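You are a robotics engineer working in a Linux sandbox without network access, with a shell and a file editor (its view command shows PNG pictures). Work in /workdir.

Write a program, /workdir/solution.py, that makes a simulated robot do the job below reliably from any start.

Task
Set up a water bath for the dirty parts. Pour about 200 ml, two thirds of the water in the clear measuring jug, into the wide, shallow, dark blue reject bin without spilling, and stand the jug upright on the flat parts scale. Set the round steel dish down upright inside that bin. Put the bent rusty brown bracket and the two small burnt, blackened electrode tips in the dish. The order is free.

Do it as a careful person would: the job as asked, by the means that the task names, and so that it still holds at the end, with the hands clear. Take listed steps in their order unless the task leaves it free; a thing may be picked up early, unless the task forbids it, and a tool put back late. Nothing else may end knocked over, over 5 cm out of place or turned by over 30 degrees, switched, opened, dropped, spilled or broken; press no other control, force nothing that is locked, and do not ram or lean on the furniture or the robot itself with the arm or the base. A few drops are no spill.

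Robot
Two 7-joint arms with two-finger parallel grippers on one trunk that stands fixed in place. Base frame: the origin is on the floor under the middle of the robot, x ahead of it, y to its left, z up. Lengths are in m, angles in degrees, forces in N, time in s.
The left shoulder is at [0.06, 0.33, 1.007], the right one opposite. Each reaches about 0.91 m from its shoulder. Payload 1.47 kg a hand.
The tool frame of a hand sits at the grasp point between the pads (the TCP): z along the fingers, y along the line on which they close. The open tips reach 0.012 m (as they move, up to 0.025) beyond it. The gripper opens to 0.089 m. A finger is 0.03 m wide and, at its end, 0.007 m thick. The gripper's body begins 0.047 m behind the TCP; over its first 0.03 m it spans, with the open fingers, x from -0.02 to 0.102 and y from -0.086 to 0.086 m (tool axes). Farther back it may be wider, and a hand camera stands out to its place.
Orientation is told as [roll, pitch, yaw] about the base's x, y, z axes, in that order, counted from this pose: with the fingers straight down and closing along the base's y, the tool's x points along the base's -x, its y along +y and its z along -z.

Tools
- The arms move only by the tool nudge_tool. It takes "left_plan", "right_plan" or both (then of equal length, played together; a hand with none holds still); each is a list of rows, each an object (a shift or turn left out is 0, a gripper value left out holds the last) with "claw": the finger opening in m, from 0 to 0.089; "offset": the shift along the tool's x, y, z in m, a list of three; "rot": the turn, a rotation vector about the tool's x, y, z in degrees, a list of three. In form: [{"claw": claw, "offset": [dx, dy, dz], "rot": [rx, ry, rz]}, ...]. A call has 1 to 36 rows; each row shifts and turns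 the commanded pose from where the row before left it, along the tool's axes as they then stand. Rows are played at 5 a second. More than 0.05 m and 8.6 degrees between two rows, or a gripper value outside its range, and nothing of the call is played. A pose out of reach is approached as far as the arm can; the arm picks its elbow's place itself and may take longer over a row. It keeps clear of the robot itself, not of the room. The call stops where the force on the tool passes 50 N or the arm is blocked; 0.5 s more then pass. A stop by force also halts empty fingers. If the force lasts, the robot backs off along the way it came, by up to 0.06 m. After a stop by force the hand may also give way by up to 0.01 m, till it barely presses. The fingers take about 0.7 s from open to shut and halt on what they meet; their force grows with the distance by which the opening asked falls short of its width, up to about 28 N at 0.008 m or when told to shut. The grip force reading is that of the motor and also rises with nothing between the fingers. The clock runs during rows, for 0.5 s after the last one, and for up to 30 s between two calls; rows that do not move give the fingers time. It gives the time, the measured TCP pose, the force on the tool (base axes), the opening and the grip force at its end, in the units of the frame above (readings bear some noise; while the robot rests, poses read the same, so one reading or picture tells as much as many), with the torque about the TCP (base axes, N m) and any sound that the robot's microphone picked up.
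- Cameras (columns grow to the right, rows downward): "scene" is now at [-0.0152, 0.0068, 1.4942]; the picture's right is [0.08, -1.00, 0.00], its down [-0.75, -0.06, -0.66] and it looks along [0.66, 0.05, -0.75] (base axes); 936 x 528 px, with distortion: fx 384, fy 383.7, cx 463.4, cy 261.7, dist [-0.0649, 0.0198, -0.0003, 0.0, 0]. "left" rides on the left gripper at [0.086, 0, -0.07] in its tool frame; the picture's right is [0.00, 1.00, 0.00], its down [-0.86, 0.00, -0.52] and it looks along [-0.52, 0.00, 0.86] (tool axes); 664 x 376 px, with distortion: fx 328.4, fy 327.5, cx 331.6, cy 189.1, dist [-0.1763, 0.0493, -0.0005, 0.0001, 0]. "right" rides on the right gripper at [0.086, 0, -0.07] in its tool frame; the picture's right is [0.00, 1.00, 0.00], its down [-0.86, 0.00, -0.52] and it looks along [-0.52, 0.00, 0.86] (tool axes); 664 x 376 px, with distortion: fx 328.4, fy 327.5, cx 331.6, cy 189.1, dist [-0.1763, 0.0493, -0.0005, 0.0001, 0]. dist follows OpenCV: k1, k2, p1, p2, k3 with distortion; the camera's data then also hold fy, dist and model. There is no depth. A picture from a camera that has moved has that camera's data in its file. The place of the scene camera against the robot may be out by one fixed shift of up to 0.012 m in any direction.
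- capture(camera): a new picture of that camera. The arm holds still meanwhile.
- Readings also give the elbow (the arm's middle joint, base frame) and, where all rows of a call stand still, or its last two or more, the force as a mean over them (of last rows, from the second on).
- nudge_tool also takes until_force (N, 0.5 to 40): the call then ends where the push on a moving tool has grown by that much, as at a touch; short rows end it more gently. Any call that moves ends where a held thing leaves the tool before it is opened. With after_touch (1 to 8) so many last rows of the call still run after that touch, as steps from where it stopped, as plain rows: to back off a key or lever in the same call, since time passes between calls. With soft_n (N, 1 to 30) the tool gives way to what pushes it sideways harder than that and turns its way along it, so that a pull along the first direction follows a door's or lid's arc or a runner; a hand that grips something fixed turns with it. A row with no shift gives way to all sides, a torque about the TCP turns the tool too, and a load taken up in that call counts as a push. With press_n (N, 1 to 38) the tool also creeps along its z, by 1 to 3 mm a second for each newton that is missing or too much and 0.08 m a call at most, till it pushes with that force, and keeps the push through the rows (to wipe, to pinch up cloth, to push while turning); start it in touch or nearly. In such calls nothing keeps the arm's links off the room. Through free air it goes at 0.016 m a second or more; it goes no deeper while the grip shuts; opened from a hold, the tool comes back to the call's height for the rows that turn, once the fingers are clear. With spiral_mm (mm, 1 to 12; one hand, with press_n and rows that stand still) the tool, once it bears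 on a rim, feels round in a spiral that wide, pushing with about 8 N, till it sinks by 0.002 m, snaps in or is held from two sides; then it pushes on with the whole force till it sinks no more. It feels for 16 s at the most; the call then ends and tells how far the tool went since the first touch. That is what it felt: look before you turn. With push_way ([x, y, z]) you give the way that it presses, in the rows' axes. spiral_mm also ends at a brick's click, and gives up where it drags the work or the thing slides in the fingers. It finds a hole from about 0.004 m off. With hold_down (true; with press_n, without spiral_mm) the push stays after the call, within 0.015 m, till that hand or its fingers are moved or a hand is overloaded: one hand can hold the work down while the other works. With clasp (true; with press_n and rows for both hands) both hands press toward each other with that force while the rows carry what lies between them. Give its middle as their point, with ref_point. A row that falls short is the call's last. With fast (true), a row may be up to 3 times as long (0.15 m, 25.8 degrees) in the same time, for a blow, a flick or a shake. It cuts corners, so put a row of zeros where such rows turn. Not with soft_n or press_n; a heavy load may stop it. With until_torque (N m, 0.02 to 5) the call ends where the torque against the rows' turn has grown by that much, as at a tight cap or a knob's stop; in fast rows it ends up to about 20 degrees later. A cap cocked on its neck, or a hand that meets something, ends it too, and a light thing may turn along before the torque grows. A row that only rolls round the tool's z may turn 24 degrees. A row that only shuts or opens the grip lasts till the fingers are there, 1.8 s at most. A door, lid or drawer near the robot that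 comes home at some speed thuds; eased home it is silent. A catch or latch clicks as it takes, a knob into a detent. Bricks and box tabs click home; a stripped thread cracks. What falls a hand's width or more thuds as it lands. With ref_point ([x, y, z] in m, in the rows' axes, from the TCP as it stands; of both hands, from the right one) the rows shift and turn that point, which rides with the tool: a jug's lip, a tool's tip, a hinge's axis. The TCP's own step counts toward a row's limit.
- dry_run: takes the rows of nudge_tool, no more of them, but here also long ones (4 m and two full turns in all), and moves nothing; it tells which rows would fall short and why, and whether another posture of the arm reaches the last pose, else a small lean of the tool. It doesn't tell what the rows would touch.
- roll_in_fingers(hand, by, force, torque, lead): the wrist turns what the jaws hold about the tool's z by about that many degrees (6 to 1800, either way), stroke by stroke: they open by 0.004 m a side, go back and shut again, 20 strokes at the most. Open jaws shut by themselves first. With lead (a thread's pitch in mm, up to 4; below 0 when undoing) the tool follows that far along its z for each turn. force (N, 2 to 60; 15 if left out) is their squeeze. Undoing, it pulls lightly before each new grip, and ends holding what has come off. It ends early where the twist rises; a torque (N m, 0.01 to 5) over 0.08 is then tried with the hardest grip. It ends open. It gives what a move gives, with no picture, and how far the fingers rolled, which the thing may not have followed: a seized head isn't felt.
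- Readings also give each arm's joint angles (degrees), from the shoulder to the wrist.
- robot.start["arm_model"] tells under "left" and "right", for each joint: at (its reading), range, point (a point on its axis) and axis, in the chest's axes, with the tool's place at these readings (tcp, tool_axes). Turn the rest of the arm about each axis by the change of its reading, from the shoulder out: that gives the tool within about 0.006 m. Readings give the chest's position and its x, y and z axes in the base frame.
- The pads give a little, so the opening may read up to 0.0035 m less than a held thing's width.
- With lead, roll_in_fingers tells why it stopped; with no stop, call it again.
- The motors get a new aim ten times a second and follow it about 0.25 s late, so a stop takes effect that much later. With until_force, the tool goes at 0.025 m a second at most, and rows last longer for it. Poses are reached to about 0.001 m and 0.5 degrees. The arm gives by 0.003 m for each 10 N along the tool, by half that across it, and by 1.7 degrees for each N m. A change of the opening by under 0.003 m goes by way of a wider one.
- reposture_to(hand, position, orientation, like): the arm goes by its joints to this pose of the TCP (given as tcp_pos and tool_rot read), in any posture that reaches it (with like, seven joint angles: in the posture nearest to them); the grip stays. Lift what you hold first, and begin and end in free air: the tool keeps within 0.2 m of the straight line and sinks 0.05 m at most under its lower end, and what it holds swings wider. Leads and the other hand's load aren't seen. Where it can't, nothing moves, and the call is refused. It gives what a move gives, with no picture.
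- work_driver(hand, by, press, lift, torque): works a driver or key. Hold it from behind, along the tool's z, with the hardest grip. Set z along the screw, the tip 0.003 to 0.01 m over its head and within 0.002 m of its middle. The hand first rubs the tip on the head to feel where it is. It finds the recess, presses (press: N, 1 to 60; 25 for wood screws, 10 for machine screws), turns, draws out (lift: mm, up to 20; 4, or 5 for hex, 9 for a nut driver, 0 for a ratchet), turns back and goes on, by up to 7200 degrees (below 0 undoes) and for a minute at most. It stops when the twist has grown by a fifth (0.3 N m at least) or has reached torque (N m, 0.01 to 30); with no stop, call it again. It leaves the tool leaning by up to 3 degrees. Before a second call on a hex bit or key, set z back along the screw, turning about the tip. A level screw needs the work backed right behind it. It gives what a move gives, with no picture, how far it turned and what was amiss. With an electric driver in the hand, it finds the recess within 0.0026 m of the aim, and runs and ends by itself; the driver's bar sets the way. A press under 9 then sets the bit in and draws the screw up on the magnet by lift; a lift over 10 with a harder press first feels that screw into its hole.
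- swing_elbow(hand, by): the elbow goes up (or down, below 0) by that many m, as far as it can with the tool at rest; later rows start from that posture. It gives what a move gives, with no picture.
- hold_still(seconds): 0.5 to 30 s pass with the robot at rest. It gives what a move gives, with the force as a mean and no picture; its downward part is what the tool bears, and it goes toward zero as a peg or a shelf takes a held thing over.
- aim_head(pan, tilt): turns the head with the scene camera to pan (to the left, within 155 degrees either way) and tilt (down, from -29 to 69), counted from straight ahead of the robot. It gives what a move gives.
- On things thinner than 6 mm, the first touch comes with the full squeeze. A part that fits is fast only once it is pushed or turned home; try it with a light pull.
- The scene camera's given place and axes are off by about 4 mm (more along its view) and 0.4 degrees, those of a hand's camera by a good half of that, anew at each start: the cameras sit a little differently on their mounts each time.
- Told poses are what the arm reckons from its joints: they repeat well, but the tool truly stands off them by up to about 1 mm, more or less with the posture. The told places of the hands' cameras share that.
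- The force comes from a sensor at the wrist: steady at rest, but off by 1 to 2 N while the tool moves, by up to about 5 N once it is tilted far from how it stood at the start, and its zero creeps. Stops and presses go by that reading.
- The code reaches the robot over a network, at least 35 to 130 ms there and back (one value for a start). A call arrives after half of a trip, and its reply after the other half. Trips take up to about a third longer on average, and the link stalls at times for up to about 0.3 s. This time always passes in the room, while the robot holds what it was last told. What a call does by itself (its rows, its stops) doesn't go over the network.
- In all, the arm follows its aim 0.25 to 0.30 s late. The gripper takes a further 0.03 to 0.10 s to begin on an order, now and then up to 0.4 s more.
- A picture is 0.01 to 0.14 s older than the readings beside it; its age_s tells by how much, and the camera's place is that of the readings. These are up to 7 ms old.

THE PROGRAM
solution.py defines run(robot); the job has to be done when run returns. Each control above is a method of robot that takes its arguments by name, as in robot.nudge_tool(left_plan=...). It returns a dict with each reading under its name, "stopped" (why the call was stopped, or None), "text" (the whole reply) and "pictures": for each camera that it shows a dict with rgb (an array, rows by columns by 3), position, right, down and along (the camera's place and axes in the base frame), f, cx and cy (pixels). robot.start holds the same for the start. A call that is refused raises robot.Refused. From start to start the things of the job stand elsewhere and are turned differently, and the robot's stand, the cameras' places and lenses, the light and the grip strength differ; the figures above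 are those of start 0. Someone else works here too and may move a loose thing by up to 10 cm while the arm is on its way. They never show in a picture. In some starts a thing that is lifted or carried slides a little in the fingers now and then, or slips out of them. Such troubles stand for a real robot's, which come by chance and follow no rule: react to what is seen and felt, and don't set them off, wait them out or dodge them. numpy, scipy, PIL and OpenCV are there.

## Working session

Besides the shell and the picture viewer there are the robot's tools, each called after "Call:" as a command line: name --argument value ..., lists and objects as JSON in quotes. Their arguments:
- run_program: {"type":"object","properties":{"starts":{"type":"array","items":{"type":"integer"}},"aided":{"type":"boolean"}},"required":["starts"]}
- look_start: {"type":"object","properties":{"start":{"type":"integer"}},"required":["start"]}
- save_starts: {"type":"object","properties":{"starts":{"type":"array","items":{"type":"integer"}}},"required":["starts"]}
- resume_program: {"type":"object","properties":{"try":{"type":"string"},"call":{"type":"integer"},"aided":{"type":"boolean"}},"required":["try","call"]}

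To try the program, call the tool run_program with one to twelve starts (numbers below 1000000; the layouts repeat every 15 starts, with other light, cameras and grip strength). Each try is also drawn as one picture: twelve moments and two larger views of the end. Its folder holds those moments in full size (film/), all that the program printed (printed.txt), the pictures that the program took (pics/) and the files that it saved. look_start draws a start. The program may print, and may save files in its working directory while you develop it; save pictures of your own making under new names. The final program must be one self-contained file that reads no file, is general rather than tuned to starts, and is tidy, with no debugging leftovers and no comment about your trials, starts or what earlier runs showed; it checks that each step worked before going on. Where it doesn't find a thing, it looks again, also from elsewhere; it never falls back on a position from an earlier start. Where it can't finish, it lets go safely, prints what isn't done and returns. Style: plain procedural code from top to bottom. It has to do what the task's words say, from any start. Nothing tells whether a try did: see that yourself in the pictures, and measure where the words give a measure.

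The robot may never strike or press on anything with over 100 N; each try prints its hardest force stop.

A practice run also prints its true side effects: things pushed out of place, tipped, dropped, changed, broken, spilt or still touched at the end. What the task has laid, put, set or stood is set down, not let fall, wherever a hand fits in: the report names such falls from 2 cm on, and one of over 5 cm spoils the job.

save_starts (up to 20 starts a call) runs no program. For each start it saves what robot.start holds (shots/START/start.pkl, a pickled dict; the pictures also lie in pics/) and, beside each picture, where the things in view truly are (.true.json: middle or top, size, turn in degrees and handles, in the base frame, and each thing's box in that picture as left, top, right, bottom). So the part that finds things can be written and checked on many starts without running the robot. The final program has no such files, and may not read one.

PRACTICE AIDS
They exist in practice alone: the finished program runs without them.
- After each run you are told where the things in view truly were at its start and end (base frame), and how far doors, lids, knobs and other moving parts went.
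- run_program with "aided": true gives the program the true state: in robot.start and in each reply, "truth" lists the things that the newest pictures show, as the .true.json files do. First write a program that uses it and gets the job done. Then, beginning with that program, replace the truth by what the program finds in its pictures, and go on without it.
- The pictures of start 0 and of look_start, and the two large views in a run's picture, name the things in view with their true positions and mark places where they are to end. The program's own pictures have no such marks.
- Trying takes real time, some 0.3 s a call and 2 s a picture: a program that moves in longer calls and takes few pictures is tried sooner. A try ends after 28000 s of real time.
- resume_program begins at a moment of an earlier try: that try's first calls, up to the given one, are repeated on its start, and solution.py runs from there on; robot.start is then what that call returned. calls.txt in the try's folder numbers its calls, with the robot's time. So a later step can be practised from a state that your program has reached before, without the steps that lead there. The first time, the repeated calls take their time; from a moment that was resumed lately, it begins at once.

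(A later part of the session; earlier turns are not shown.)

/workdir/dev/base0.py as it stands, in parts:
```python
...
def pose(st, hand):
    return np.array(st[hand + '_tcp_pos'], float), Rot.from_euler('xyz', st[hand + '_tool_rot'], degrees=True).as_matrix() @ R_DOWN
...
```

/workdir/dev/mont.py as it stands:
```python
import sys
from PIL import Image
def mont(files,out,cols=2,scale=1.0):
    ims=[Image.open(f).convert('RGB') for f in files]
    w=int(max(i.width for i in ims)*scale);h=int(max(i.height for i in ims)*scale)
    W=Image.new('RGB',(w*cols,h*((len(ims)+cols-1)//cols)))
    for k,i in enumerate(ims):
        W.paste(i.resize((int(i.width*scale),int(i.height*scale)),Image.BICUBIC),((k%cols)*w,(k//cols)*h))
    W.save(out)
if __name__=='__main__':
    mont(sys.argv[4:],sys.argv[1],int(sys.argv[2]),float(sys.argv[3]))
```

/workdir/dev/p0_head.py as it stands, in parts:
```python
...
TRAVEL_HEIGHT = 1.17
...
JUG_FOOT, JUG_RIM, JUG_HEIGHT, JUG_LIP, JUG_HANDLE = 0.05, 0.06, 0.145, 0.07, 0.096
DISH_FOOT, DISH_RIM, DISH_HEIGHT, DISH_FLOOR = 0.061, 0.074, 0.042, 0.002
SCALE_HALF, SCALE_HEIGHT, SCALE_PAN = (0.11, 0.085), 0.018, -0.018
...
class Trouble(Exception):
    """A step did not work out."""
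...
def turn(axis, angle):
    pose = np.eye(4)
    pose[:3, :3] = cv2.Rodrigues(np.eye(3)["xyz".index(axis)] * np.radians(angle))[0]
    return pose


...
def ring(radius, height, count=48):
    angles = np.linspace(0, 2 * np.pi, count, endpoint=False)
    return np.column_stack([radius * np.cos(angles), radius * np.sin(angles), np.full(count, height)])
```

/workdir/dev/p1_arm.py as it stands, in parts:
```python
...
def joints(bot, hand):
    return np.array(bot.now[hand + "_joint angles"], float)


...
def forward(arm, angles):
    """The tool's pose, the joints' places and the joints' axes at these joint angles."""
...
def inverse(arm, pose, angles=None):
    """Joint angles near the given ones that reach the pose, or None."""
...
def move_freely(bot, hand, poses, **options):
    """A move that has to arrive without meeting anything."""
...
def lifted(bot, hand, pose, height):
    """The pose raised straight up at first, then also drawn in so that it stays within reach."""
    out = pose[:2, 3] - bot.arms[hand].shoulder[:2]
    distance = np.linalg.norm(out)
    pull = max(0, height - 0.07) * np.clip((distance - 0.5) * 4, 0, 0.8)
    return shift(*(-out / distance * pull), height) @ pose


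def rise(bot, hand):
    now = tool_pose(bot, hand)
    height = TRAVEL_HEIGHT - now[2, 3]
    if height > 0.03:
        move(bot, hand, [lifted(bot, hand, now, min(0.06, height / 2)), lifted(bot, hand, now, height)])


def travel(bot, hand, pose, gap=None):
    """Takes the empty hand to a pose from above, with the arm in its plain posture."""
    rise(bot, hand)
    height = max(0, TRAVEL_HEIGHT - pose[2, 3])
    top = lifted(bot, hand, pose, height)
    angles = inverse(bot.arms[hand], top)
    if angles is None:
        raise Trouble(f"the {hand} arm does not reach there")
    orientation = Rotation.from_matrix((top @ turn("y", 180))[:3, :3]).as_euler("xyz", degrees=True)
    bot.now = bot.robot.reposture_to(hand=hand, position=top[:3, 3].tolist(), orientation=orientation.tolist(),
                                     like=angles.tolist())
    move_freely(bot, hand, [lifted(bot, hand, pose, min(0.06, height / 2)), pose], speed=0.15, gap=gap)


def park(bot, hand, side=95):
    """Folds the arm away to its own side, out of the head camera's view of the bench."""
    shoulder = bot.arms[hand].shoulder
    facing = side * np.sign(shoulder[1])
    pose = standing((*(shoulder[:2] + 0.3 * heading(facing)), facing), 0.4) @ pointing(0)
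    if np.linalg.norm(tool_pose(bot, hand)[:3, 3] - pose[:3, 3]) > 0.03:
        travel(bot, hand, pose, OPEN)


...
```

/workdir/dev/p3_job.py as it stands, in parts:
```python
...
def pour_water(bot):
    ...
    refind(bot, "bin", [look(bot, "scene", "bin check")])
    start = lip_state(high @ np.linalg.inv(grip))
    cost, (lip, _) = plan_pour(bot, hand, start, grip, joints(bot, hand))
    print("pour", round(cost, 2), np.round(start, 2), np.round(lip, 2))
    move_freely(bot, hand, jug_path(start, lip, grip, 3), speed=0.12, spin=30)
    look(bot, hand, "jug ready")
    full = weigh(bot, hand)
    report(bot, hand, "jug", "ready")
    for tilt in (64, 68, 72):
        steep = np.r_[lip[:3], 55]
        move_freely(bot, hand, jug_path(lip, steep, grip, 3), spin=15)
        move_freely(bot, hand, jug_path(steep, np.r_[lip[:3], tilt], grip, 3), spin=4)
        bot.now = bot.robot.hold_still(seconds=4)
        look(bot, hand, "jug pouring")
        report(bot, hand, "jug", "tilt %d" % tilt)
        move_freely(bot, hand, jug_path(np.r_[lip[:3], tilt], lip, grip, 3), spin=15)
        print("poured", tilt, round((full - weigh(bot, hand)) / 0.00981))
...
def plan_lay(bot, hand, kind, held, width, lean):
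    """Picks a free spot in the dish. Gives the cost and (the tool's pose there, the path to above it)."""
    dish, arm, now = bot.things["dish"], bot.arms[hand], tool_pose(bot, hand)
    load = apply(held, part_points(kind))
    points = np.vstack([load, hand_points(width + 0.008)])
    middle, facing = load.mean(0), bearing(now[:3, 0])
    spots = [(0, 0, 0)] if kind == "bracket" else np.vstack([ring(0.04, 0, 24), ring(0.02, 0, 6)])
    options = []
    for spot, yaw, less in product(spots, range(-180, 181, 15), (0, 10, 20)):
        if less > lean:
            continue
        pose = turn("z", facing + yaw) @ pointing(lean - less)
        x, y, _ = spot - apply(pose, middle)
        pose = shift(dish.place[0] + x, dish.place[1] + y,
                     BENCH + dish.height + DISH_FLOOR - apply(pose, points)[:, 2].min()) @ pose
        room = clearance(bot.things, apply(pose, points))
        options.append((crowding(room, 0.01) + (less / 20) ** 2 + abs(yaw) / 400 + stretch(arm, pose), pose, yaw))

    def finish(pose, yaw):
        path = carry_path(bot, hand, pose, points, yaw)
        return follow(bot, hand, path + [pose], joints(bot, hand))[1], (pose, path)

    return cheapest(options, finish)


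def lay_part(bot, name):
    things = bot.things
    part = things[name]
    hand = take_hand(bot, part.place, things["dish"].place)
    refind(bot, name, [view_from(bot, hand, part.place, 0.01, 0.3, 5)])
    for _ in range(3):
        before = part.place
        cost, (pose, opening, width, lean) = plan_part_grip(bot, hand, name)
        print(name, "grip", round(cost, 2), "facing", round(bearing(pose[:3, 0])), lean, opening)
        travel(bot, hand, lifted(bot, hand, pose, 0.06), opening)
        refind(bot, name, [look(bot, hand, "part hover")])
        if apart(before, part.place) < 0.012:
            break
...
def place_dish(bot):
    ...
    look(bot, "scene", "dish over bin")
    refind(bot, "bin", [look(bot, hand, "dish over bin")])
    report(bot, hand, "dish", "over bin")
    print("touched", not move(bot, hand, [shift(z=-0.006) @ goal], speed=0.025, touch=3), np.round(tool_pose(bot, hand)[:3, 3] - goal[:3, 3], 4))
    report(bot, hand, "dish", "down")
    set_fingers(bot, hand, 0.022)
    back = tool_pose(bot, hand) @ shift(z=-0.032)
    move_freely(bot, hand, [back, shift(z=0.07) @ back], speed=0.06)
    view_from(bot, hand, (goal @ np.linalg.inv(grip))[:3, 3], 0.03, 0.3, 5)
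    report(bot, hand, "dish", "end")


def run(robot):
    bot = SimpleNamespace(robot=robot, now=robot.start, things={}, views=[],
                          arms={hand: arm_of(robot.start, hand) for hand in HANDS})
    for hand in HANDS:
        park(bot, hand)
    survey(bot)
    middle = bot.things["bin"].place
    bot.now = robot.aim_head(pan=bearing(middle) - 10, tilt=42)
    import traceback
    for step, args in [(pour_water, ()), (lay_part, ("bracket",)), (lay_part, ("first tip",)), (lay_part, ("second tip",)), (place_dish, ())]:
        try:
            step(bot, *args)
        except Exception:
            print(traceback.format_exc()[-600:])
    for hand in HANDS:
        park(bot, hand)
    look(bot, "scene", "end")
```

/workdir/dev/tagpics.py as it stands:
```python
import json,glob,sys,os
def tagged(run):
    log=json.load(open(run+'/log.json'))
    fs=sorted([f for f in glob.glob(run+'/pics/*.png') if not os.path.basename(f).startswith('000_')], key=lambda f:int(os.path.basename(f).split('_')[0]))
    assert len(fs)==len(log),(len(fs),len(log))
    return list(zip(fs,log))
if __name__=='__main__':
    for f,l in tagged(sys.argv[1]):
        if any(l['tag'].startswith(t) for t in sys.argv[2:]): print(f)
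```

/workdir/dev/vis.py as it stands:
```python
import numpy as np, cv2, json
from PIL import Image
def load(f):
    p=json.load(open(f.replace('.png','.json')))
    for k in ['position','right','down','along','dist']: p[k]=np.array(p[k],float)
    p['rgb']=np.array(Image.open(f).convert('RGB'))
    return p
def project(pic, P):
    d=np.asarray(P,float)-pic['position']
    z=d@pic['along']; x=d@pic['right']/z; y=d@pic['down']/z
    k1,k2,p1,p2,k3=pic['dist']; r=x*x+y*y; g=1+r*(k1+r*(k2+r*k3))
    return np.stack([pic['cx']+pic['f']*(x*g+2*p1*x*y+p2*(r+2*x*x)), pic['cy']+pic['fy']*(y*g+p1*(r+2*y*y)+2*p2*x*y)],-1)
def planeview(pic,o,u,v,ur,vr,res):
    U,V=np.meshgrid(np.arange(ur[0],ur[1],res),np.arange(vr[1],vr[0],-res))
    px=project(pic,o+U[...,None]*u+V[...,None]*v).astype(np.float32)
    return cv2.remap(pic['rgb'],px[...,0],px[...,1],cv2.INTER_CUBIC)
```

View /workdir/m.png

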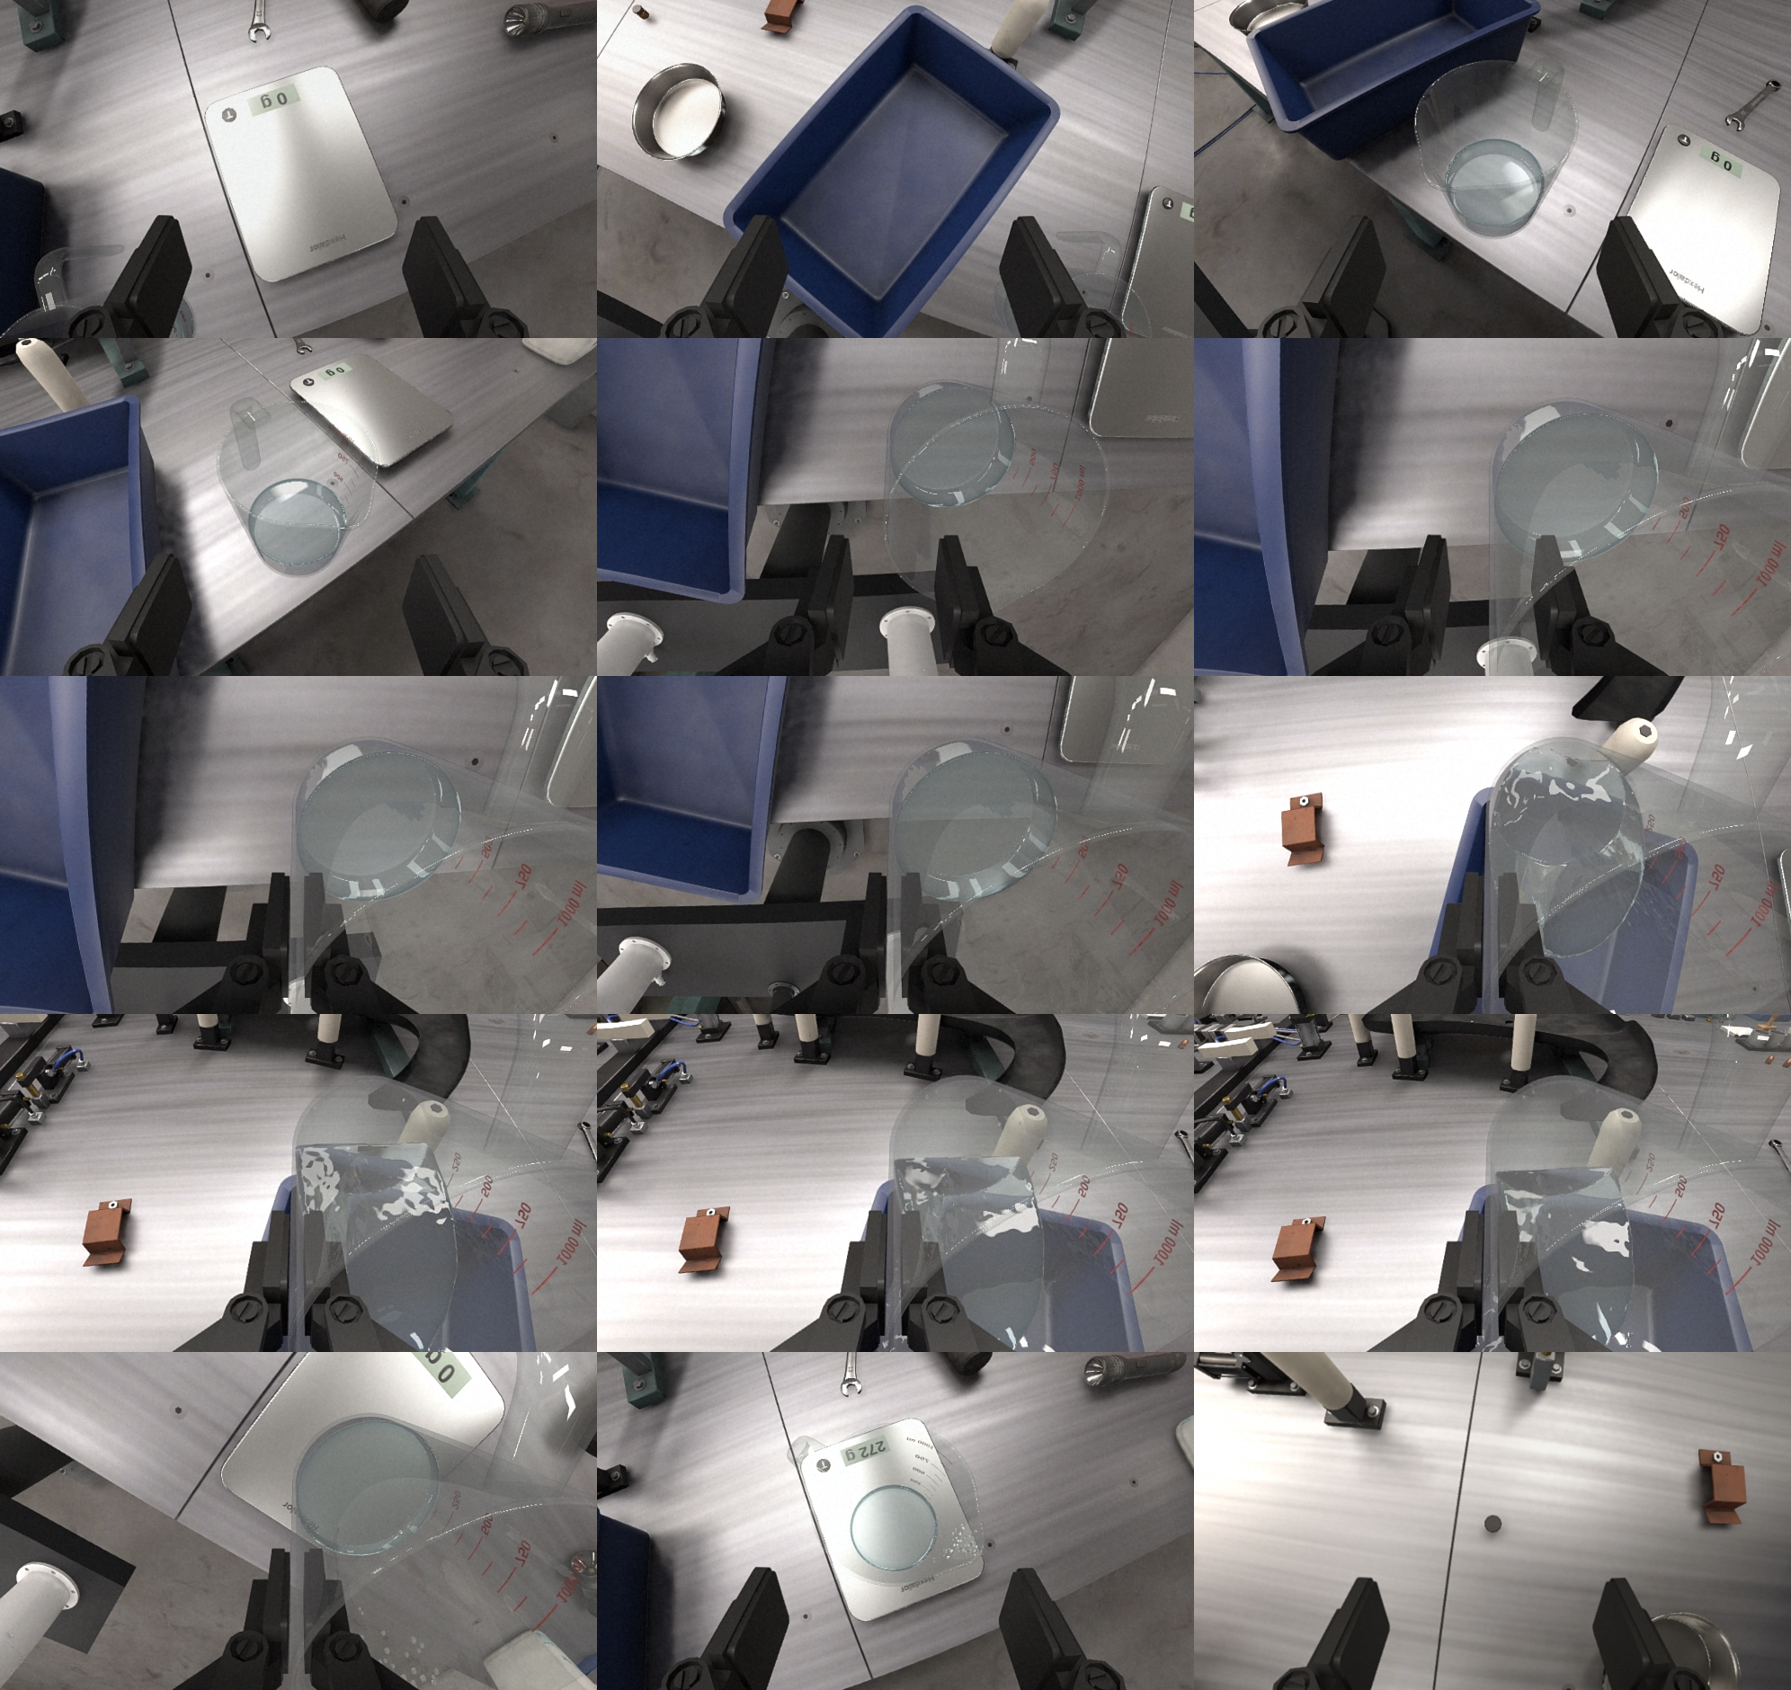

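```bash
cd /workdir; python3 dev/mont.py m.png 3 0.9 $(python3 dev/tagpics.py runs/008_start3 view part dish | grep -v scene| tail -15 | sed -n '1,4p;8,15p')
```

```text
(no output)
```

View /workdir/m.png

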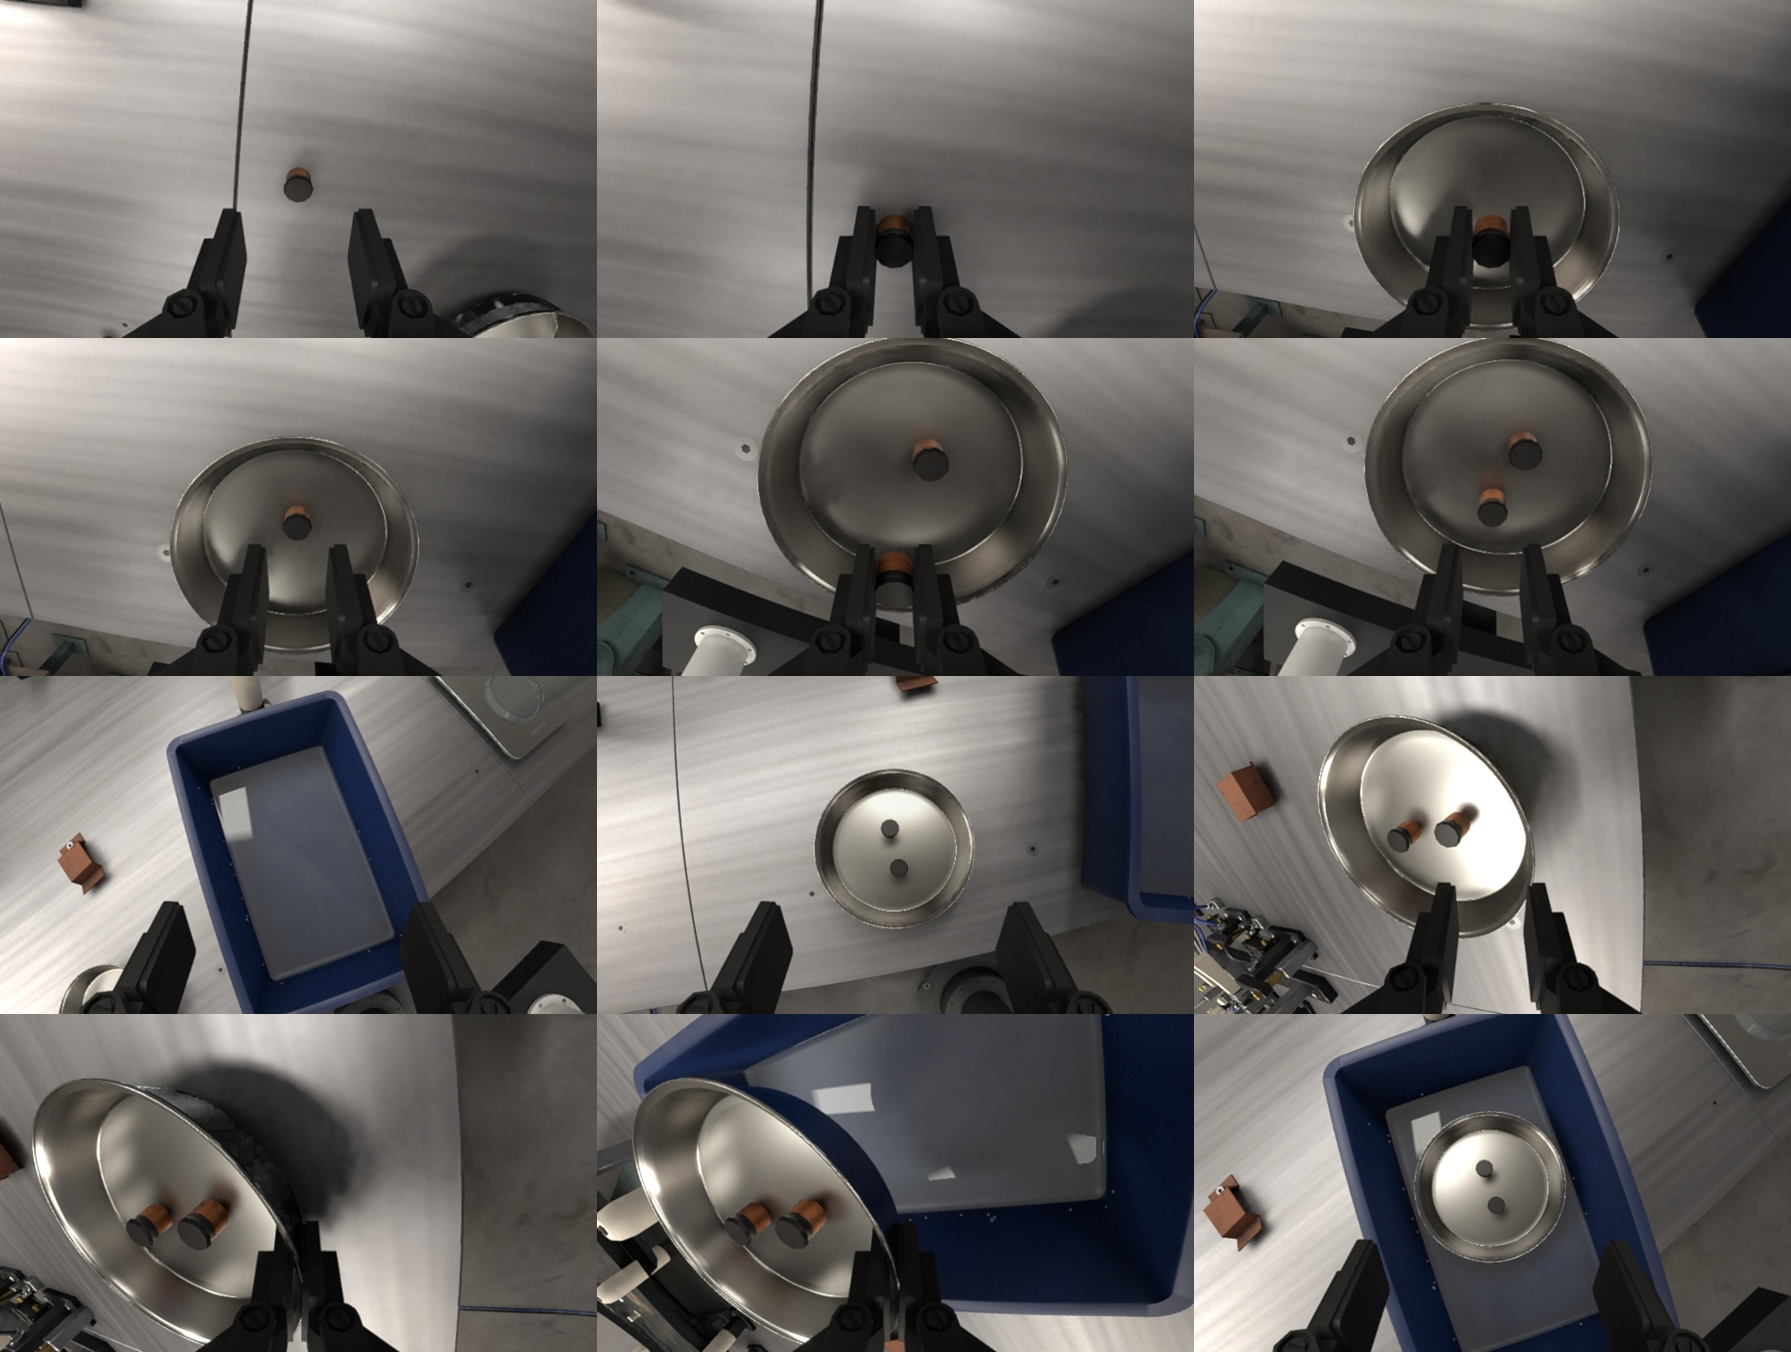

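```bash
cd /workdir/dev && python3 - <<'EOF'
s=open('p1_arm.py').read()
old=s[s.index('def travel('):s.index('def park(')]
new='''def swing(bot, hand, pose, angles, halvings=2):
    """Takes the arm by its joints to a pose in free air; a way that is refused is gone in halves."""
    orientation = Rotation.from_matrix((pose @ turn("y", 180))[:3, :3]).as_euler("xyz", degrees=True)
    try:
        bot.now = bot.robot.reposture_to(hand=hand, position=pose[:3, 3].tolist(),
                                         orientation=orientation.tolist(), like=angles.tolist())
    except bot.robot.Refused as refusal:
        middle = (joints(bot, hand) + angles) / 2
        halfway = forward(bot.arms[hand], middle)[0]
        if not halvings or halfway[2, 3] < TRAVEL_HEIGHT - 0.06:
            raise Trouble(f"the {hand} arm finds no way ({refusal})")
        print("halving", np.round(joints(bot, hand)), np.round(angles))  #DBG
        swing(bot, hand, halfway, middle, halvings - 1)
        swing(bot, hand, pose, angles, halvings - 1)


def travel(bot, hand, pose, gap=None):
    """Takes the empty hand to a pose from above, with the arm in its plain posture."""
    rise(bot, hand)
    height = max(0, TRAVEL_HEIGHT - pose[2, 3])
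    top = lifted(bot, hand, pose, height)
    angles = inverse(bot.arms[hand], top)
    if angles is None:
        raise Trouble(f"the {hand} arm does not reach there")
    swing(bot, hand, top, angles)
    move_freely(bot, hand, [lifted(bot, hand, pose, min(0.06, height / 2)), pose], speed=0.15, gap=gap)


'''
s=s.replace(old,new)
open('p1_arm.py','w').write(s)
s=open('p0_head.py').read()
s=s.replace("0.061, 0.074, 0.042, 0.002","0.049, 0.074, 0.042, 0.014")
open('p0_head.py','w').write(s)
s=open('p3_job.py').read()
s=s.replace("part.place, 0.01, 0.3, 5)","part.place, 0.01, 0.28, 25)")
s=s.replace("for tilt in (64, 68, 72):","for tilt in (73.5,):")
s=s.replace("[:3, 3], 0.03, 0.3, 5)","[:3, 3], 0.03, 0.3, 25)")
s=s.replace("ring(0.04, 0, 24)","ring(0.038, 0, 24)")
open('p3_job.py','w').write(s)
EOF
cat > a2.py <<'EOF'
from vis import *
from tagpics import tagged
T=tagged('../runs/008_start3')
f=[f for f,l in T if l['tag']=='part laid'][1]
p=load(f)
out=[]
for z in (0.914,0.942):
    v=planeview(p,np.array([0.609,0.22,z]),np.array([1.,0,0]),np.array([0,1.,0]),(-0.1,0.1),(-0.1,0.1),0.0004).copy()
    for r in (0.05,0.06,0.07): cv2.circle(v,(250,250),int(r/0.0004),(0,255,0),1)
    out.append(v)
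Image.fromarray(np.hstack(out)).save('../m.png')
EOF
python3 a2.py; cat p0_head.py p1_arm.py p2_stub.py p3_job.py | sed -e 's/for tilt in (73.5,)/for tilt in ()/; s/, (lay_part, ("first tip",)), (lay_part, ("second tip",)), (place_dish, ())//' > ../solution.py
```

```text
(no output)
```

View /workdir/m.png

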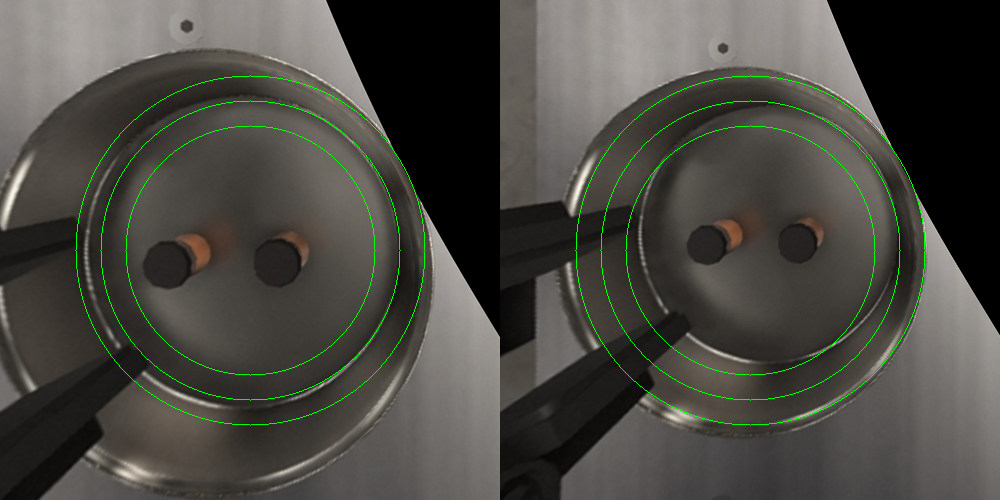

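Call:
run_program --starts '[13]' --aided true

```text
start 13: the program ran to its end; ended at 122 s after 76 calls; force stops 0; side effects: none; picture: runs/009_start13/film.png
truly, at the start (base frame, m): measuring jug middle [0.574, -0.364, 0.972], turned 170.0 degrees; blue reject bin middle [0.539, -0.072, 0.95], turned 0.0 degrees; parts scale pan top [0.542, -0.541, 0.918], turned 90.0 degrees; steel parts dish middle [0.618, 0.412, 0.921], turned 29.0 degrees; reject bin top [0.539, -0.072, 0.904], turned 0.0 degrees; bent rusty bracket middle [0.824, 0.083, 0.911], turned 88.0 degrees; burnt electrode tip middle [0.466, 0.564, 0.909], turned 32.0 degrees; burnt electrode tip middle [0.56, 0.58, 0.909], turned -22.0 degrees
truly, at the end (base frame, m): measuring jug middle [0.526, -0.533, 0.99], turned 148.0 degrees; blue reject bin middle [0.539, -0.072, 0.95], turned 0.0 degrees; parts scale pan top [0.542, -0.541, 0.918], turned 90.0 degrees; steel parts dish middle [0.618, 0.412, 0.921], turned 29.0 degrees; reject bin top [0.539, -0.072, 0.904], turned 0.0 degrees; bent rusty bracket middle [0.619, 0.412, 0.925], turned 87.0 degrees; burnt electrode tip middle [0.466, 0.564, 0.909], turned 32.0 degrees; burnt electrode tip middle [0.56, 0.58, 0.909], turned -22.0 degrees
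truly, parts that move: parts scale tare button slides from 0 (shut) to 2 (open) mm: -0 at the start, -0 to -0 on the way, -0 at the end
['bin', 'bracket', 'dish', 'first tip', 'jug', 'scale', 'second tip']
jug grip right 0.07 [0.037 0.044 0.119] [-0.04 -0.05 -1.  ] [ 0.77 -0.64 -0.  ]
down True
  50s jug shut: F [0.0, 0.5, -0.1] T [-0.05, 0.09, 0.05] gap 0.0053 at [0.574, -0.365, 0.972] yaw 168.0 tilt 0 inhand [0.012 0.042 0.051] q [0, 0, -10, 108, 4, 68, -142]
  54s jug high: F [0.1, 0.6, -4.8] T [-0.25, 0.18, 0.0] gap 0.0053 at [0.573, -0.365, 1.09] yaw 168.0 tilt 0 inhand [0.012 0.043 0.05 ] q [0, 2, -10, 87, 4, 88, -140]
pour 0.07 [  0.66  -0.38 170.     0.  ] [ 5.3e-01 -7.0e-02  1.5e+02  4.0e+01]
  63s jug ready: F [-0.3, -0.3, -4.8] T [-0.14, 0.02, -0.03] gap 0.0056 at [0.432, -0.01, 1.116] yaw 148.0 tilt 40 inhand [0.011 0.043 0.05 ] q [15, 12, 5, 74, 32, 113, -81]
  63s jug back: F [-0.3, -0.3, -4.8] T [-0.14, 0.02, -0.03] gap 0.0056 at [0.432, -0.01, 1.116] yaw 148.0 tilt 40 inhand [0.011 0.043 0.05 ] q [15, 12, 5, 74, 32, 113, -81]
stand 0.0
  71s jug over scale: F [-0.1, 0.7, -3.9] T [-0.19, 0.19, -0.02] gap 0.0053 at [0.525, -0.534, 1.039] yaw 148.0 tilt 1 inhand [0.012 0.042 0.051] q [-10, -1, -19, 98, 2, 80, -140]
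touched True
  75s jug down: F [0.1, 0.3, -4.0] T [-0.16, 0.21, -0.02] gap 0.0053 at [0.527, -0.533, 0.991] yaw 148.0 tilt 1 inhand [0.012 0.043 0.051] q [-10, -1, -19, 106, 3, 72, -140]
  84s jug end: F [0.0, 0.7, -0.1] T [-0.07, -0.01, -0.07] gap 0.0888 at [0.526, -0.533, 0.99] yaw 148.0 tilt 0 inhand [-0.067 -0.     0.161] q [-23, -33, 0, 134, 0, 38, 0]
bracket grip 2.34 facing -2 40 0.076
down True
  103s bracket shut: F [-0.2, 0.3, 0.1] T [0.0, -0.02, -0.02] gap 0.0492 at [0.824, 0.083, 0.911] yaw 88.0 tilt 0 inhand [-0.01  -0.     0.021] q [24, 46, -7, 71, -16, 26, 31]
bracket lay 0.56 facing -2 [ 0.5  -0.02 -0.87]
  109s bracket over dish: F [0.2, 0.1, -0.7] T [-0.02, 0.04, -0.02] gap 0.0492 at [0.617, 0.411, 0.989] yaw 88.0 tilt 10 inhand [-0.011  0.     0.02 ] q [-4, -2, -5, 123, 11, 30, -20]
touched True [ 0.0004 -0.0001  0.0001]
  113s bracket down: F [-0.2, 0.1, -0.1] T [-0.07, -0.01, -0.02] gap 0.0492 at [0.619, 0.412, 0.928] yaw 88.0 tilt 9 inhand [-0.011 -0.     0.022] q [-4, 3, -5, 128, 16, 20, -25]
  116s bracket laid: F [0.2, 0.0, -0.3] T [-0.01, 0.0, 0.0] gap 0.0564 at [0.619, 0.412, 0.925] yaw 87.0 tilt 0 inhand [-0.042  0.     0.077] q [-4, -2, -5, 123, 11, 30, -20]
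```

```bash
cd /workdir; python3 - <<'EOF'
import sys; sys.path.insert(0,'dev')
from tagpics import tagged
from PIL import Image
f=[f for f,l in tagged('runs/009_start13') if l['tag']=='view' and l['camera']=='right'][-1]
Image.open(f).rotate(180).save('m.png')
EOF
cd dev; sed -i 's/0.049, 0.074, 0.042, 0.014/0.058, 0.074, 0.042, 0.014/' p0_head.py; cat p0_head.py p1_arm.py p2_stub.py p3_job.py > ../solution.py
```

```text
(no output)
```

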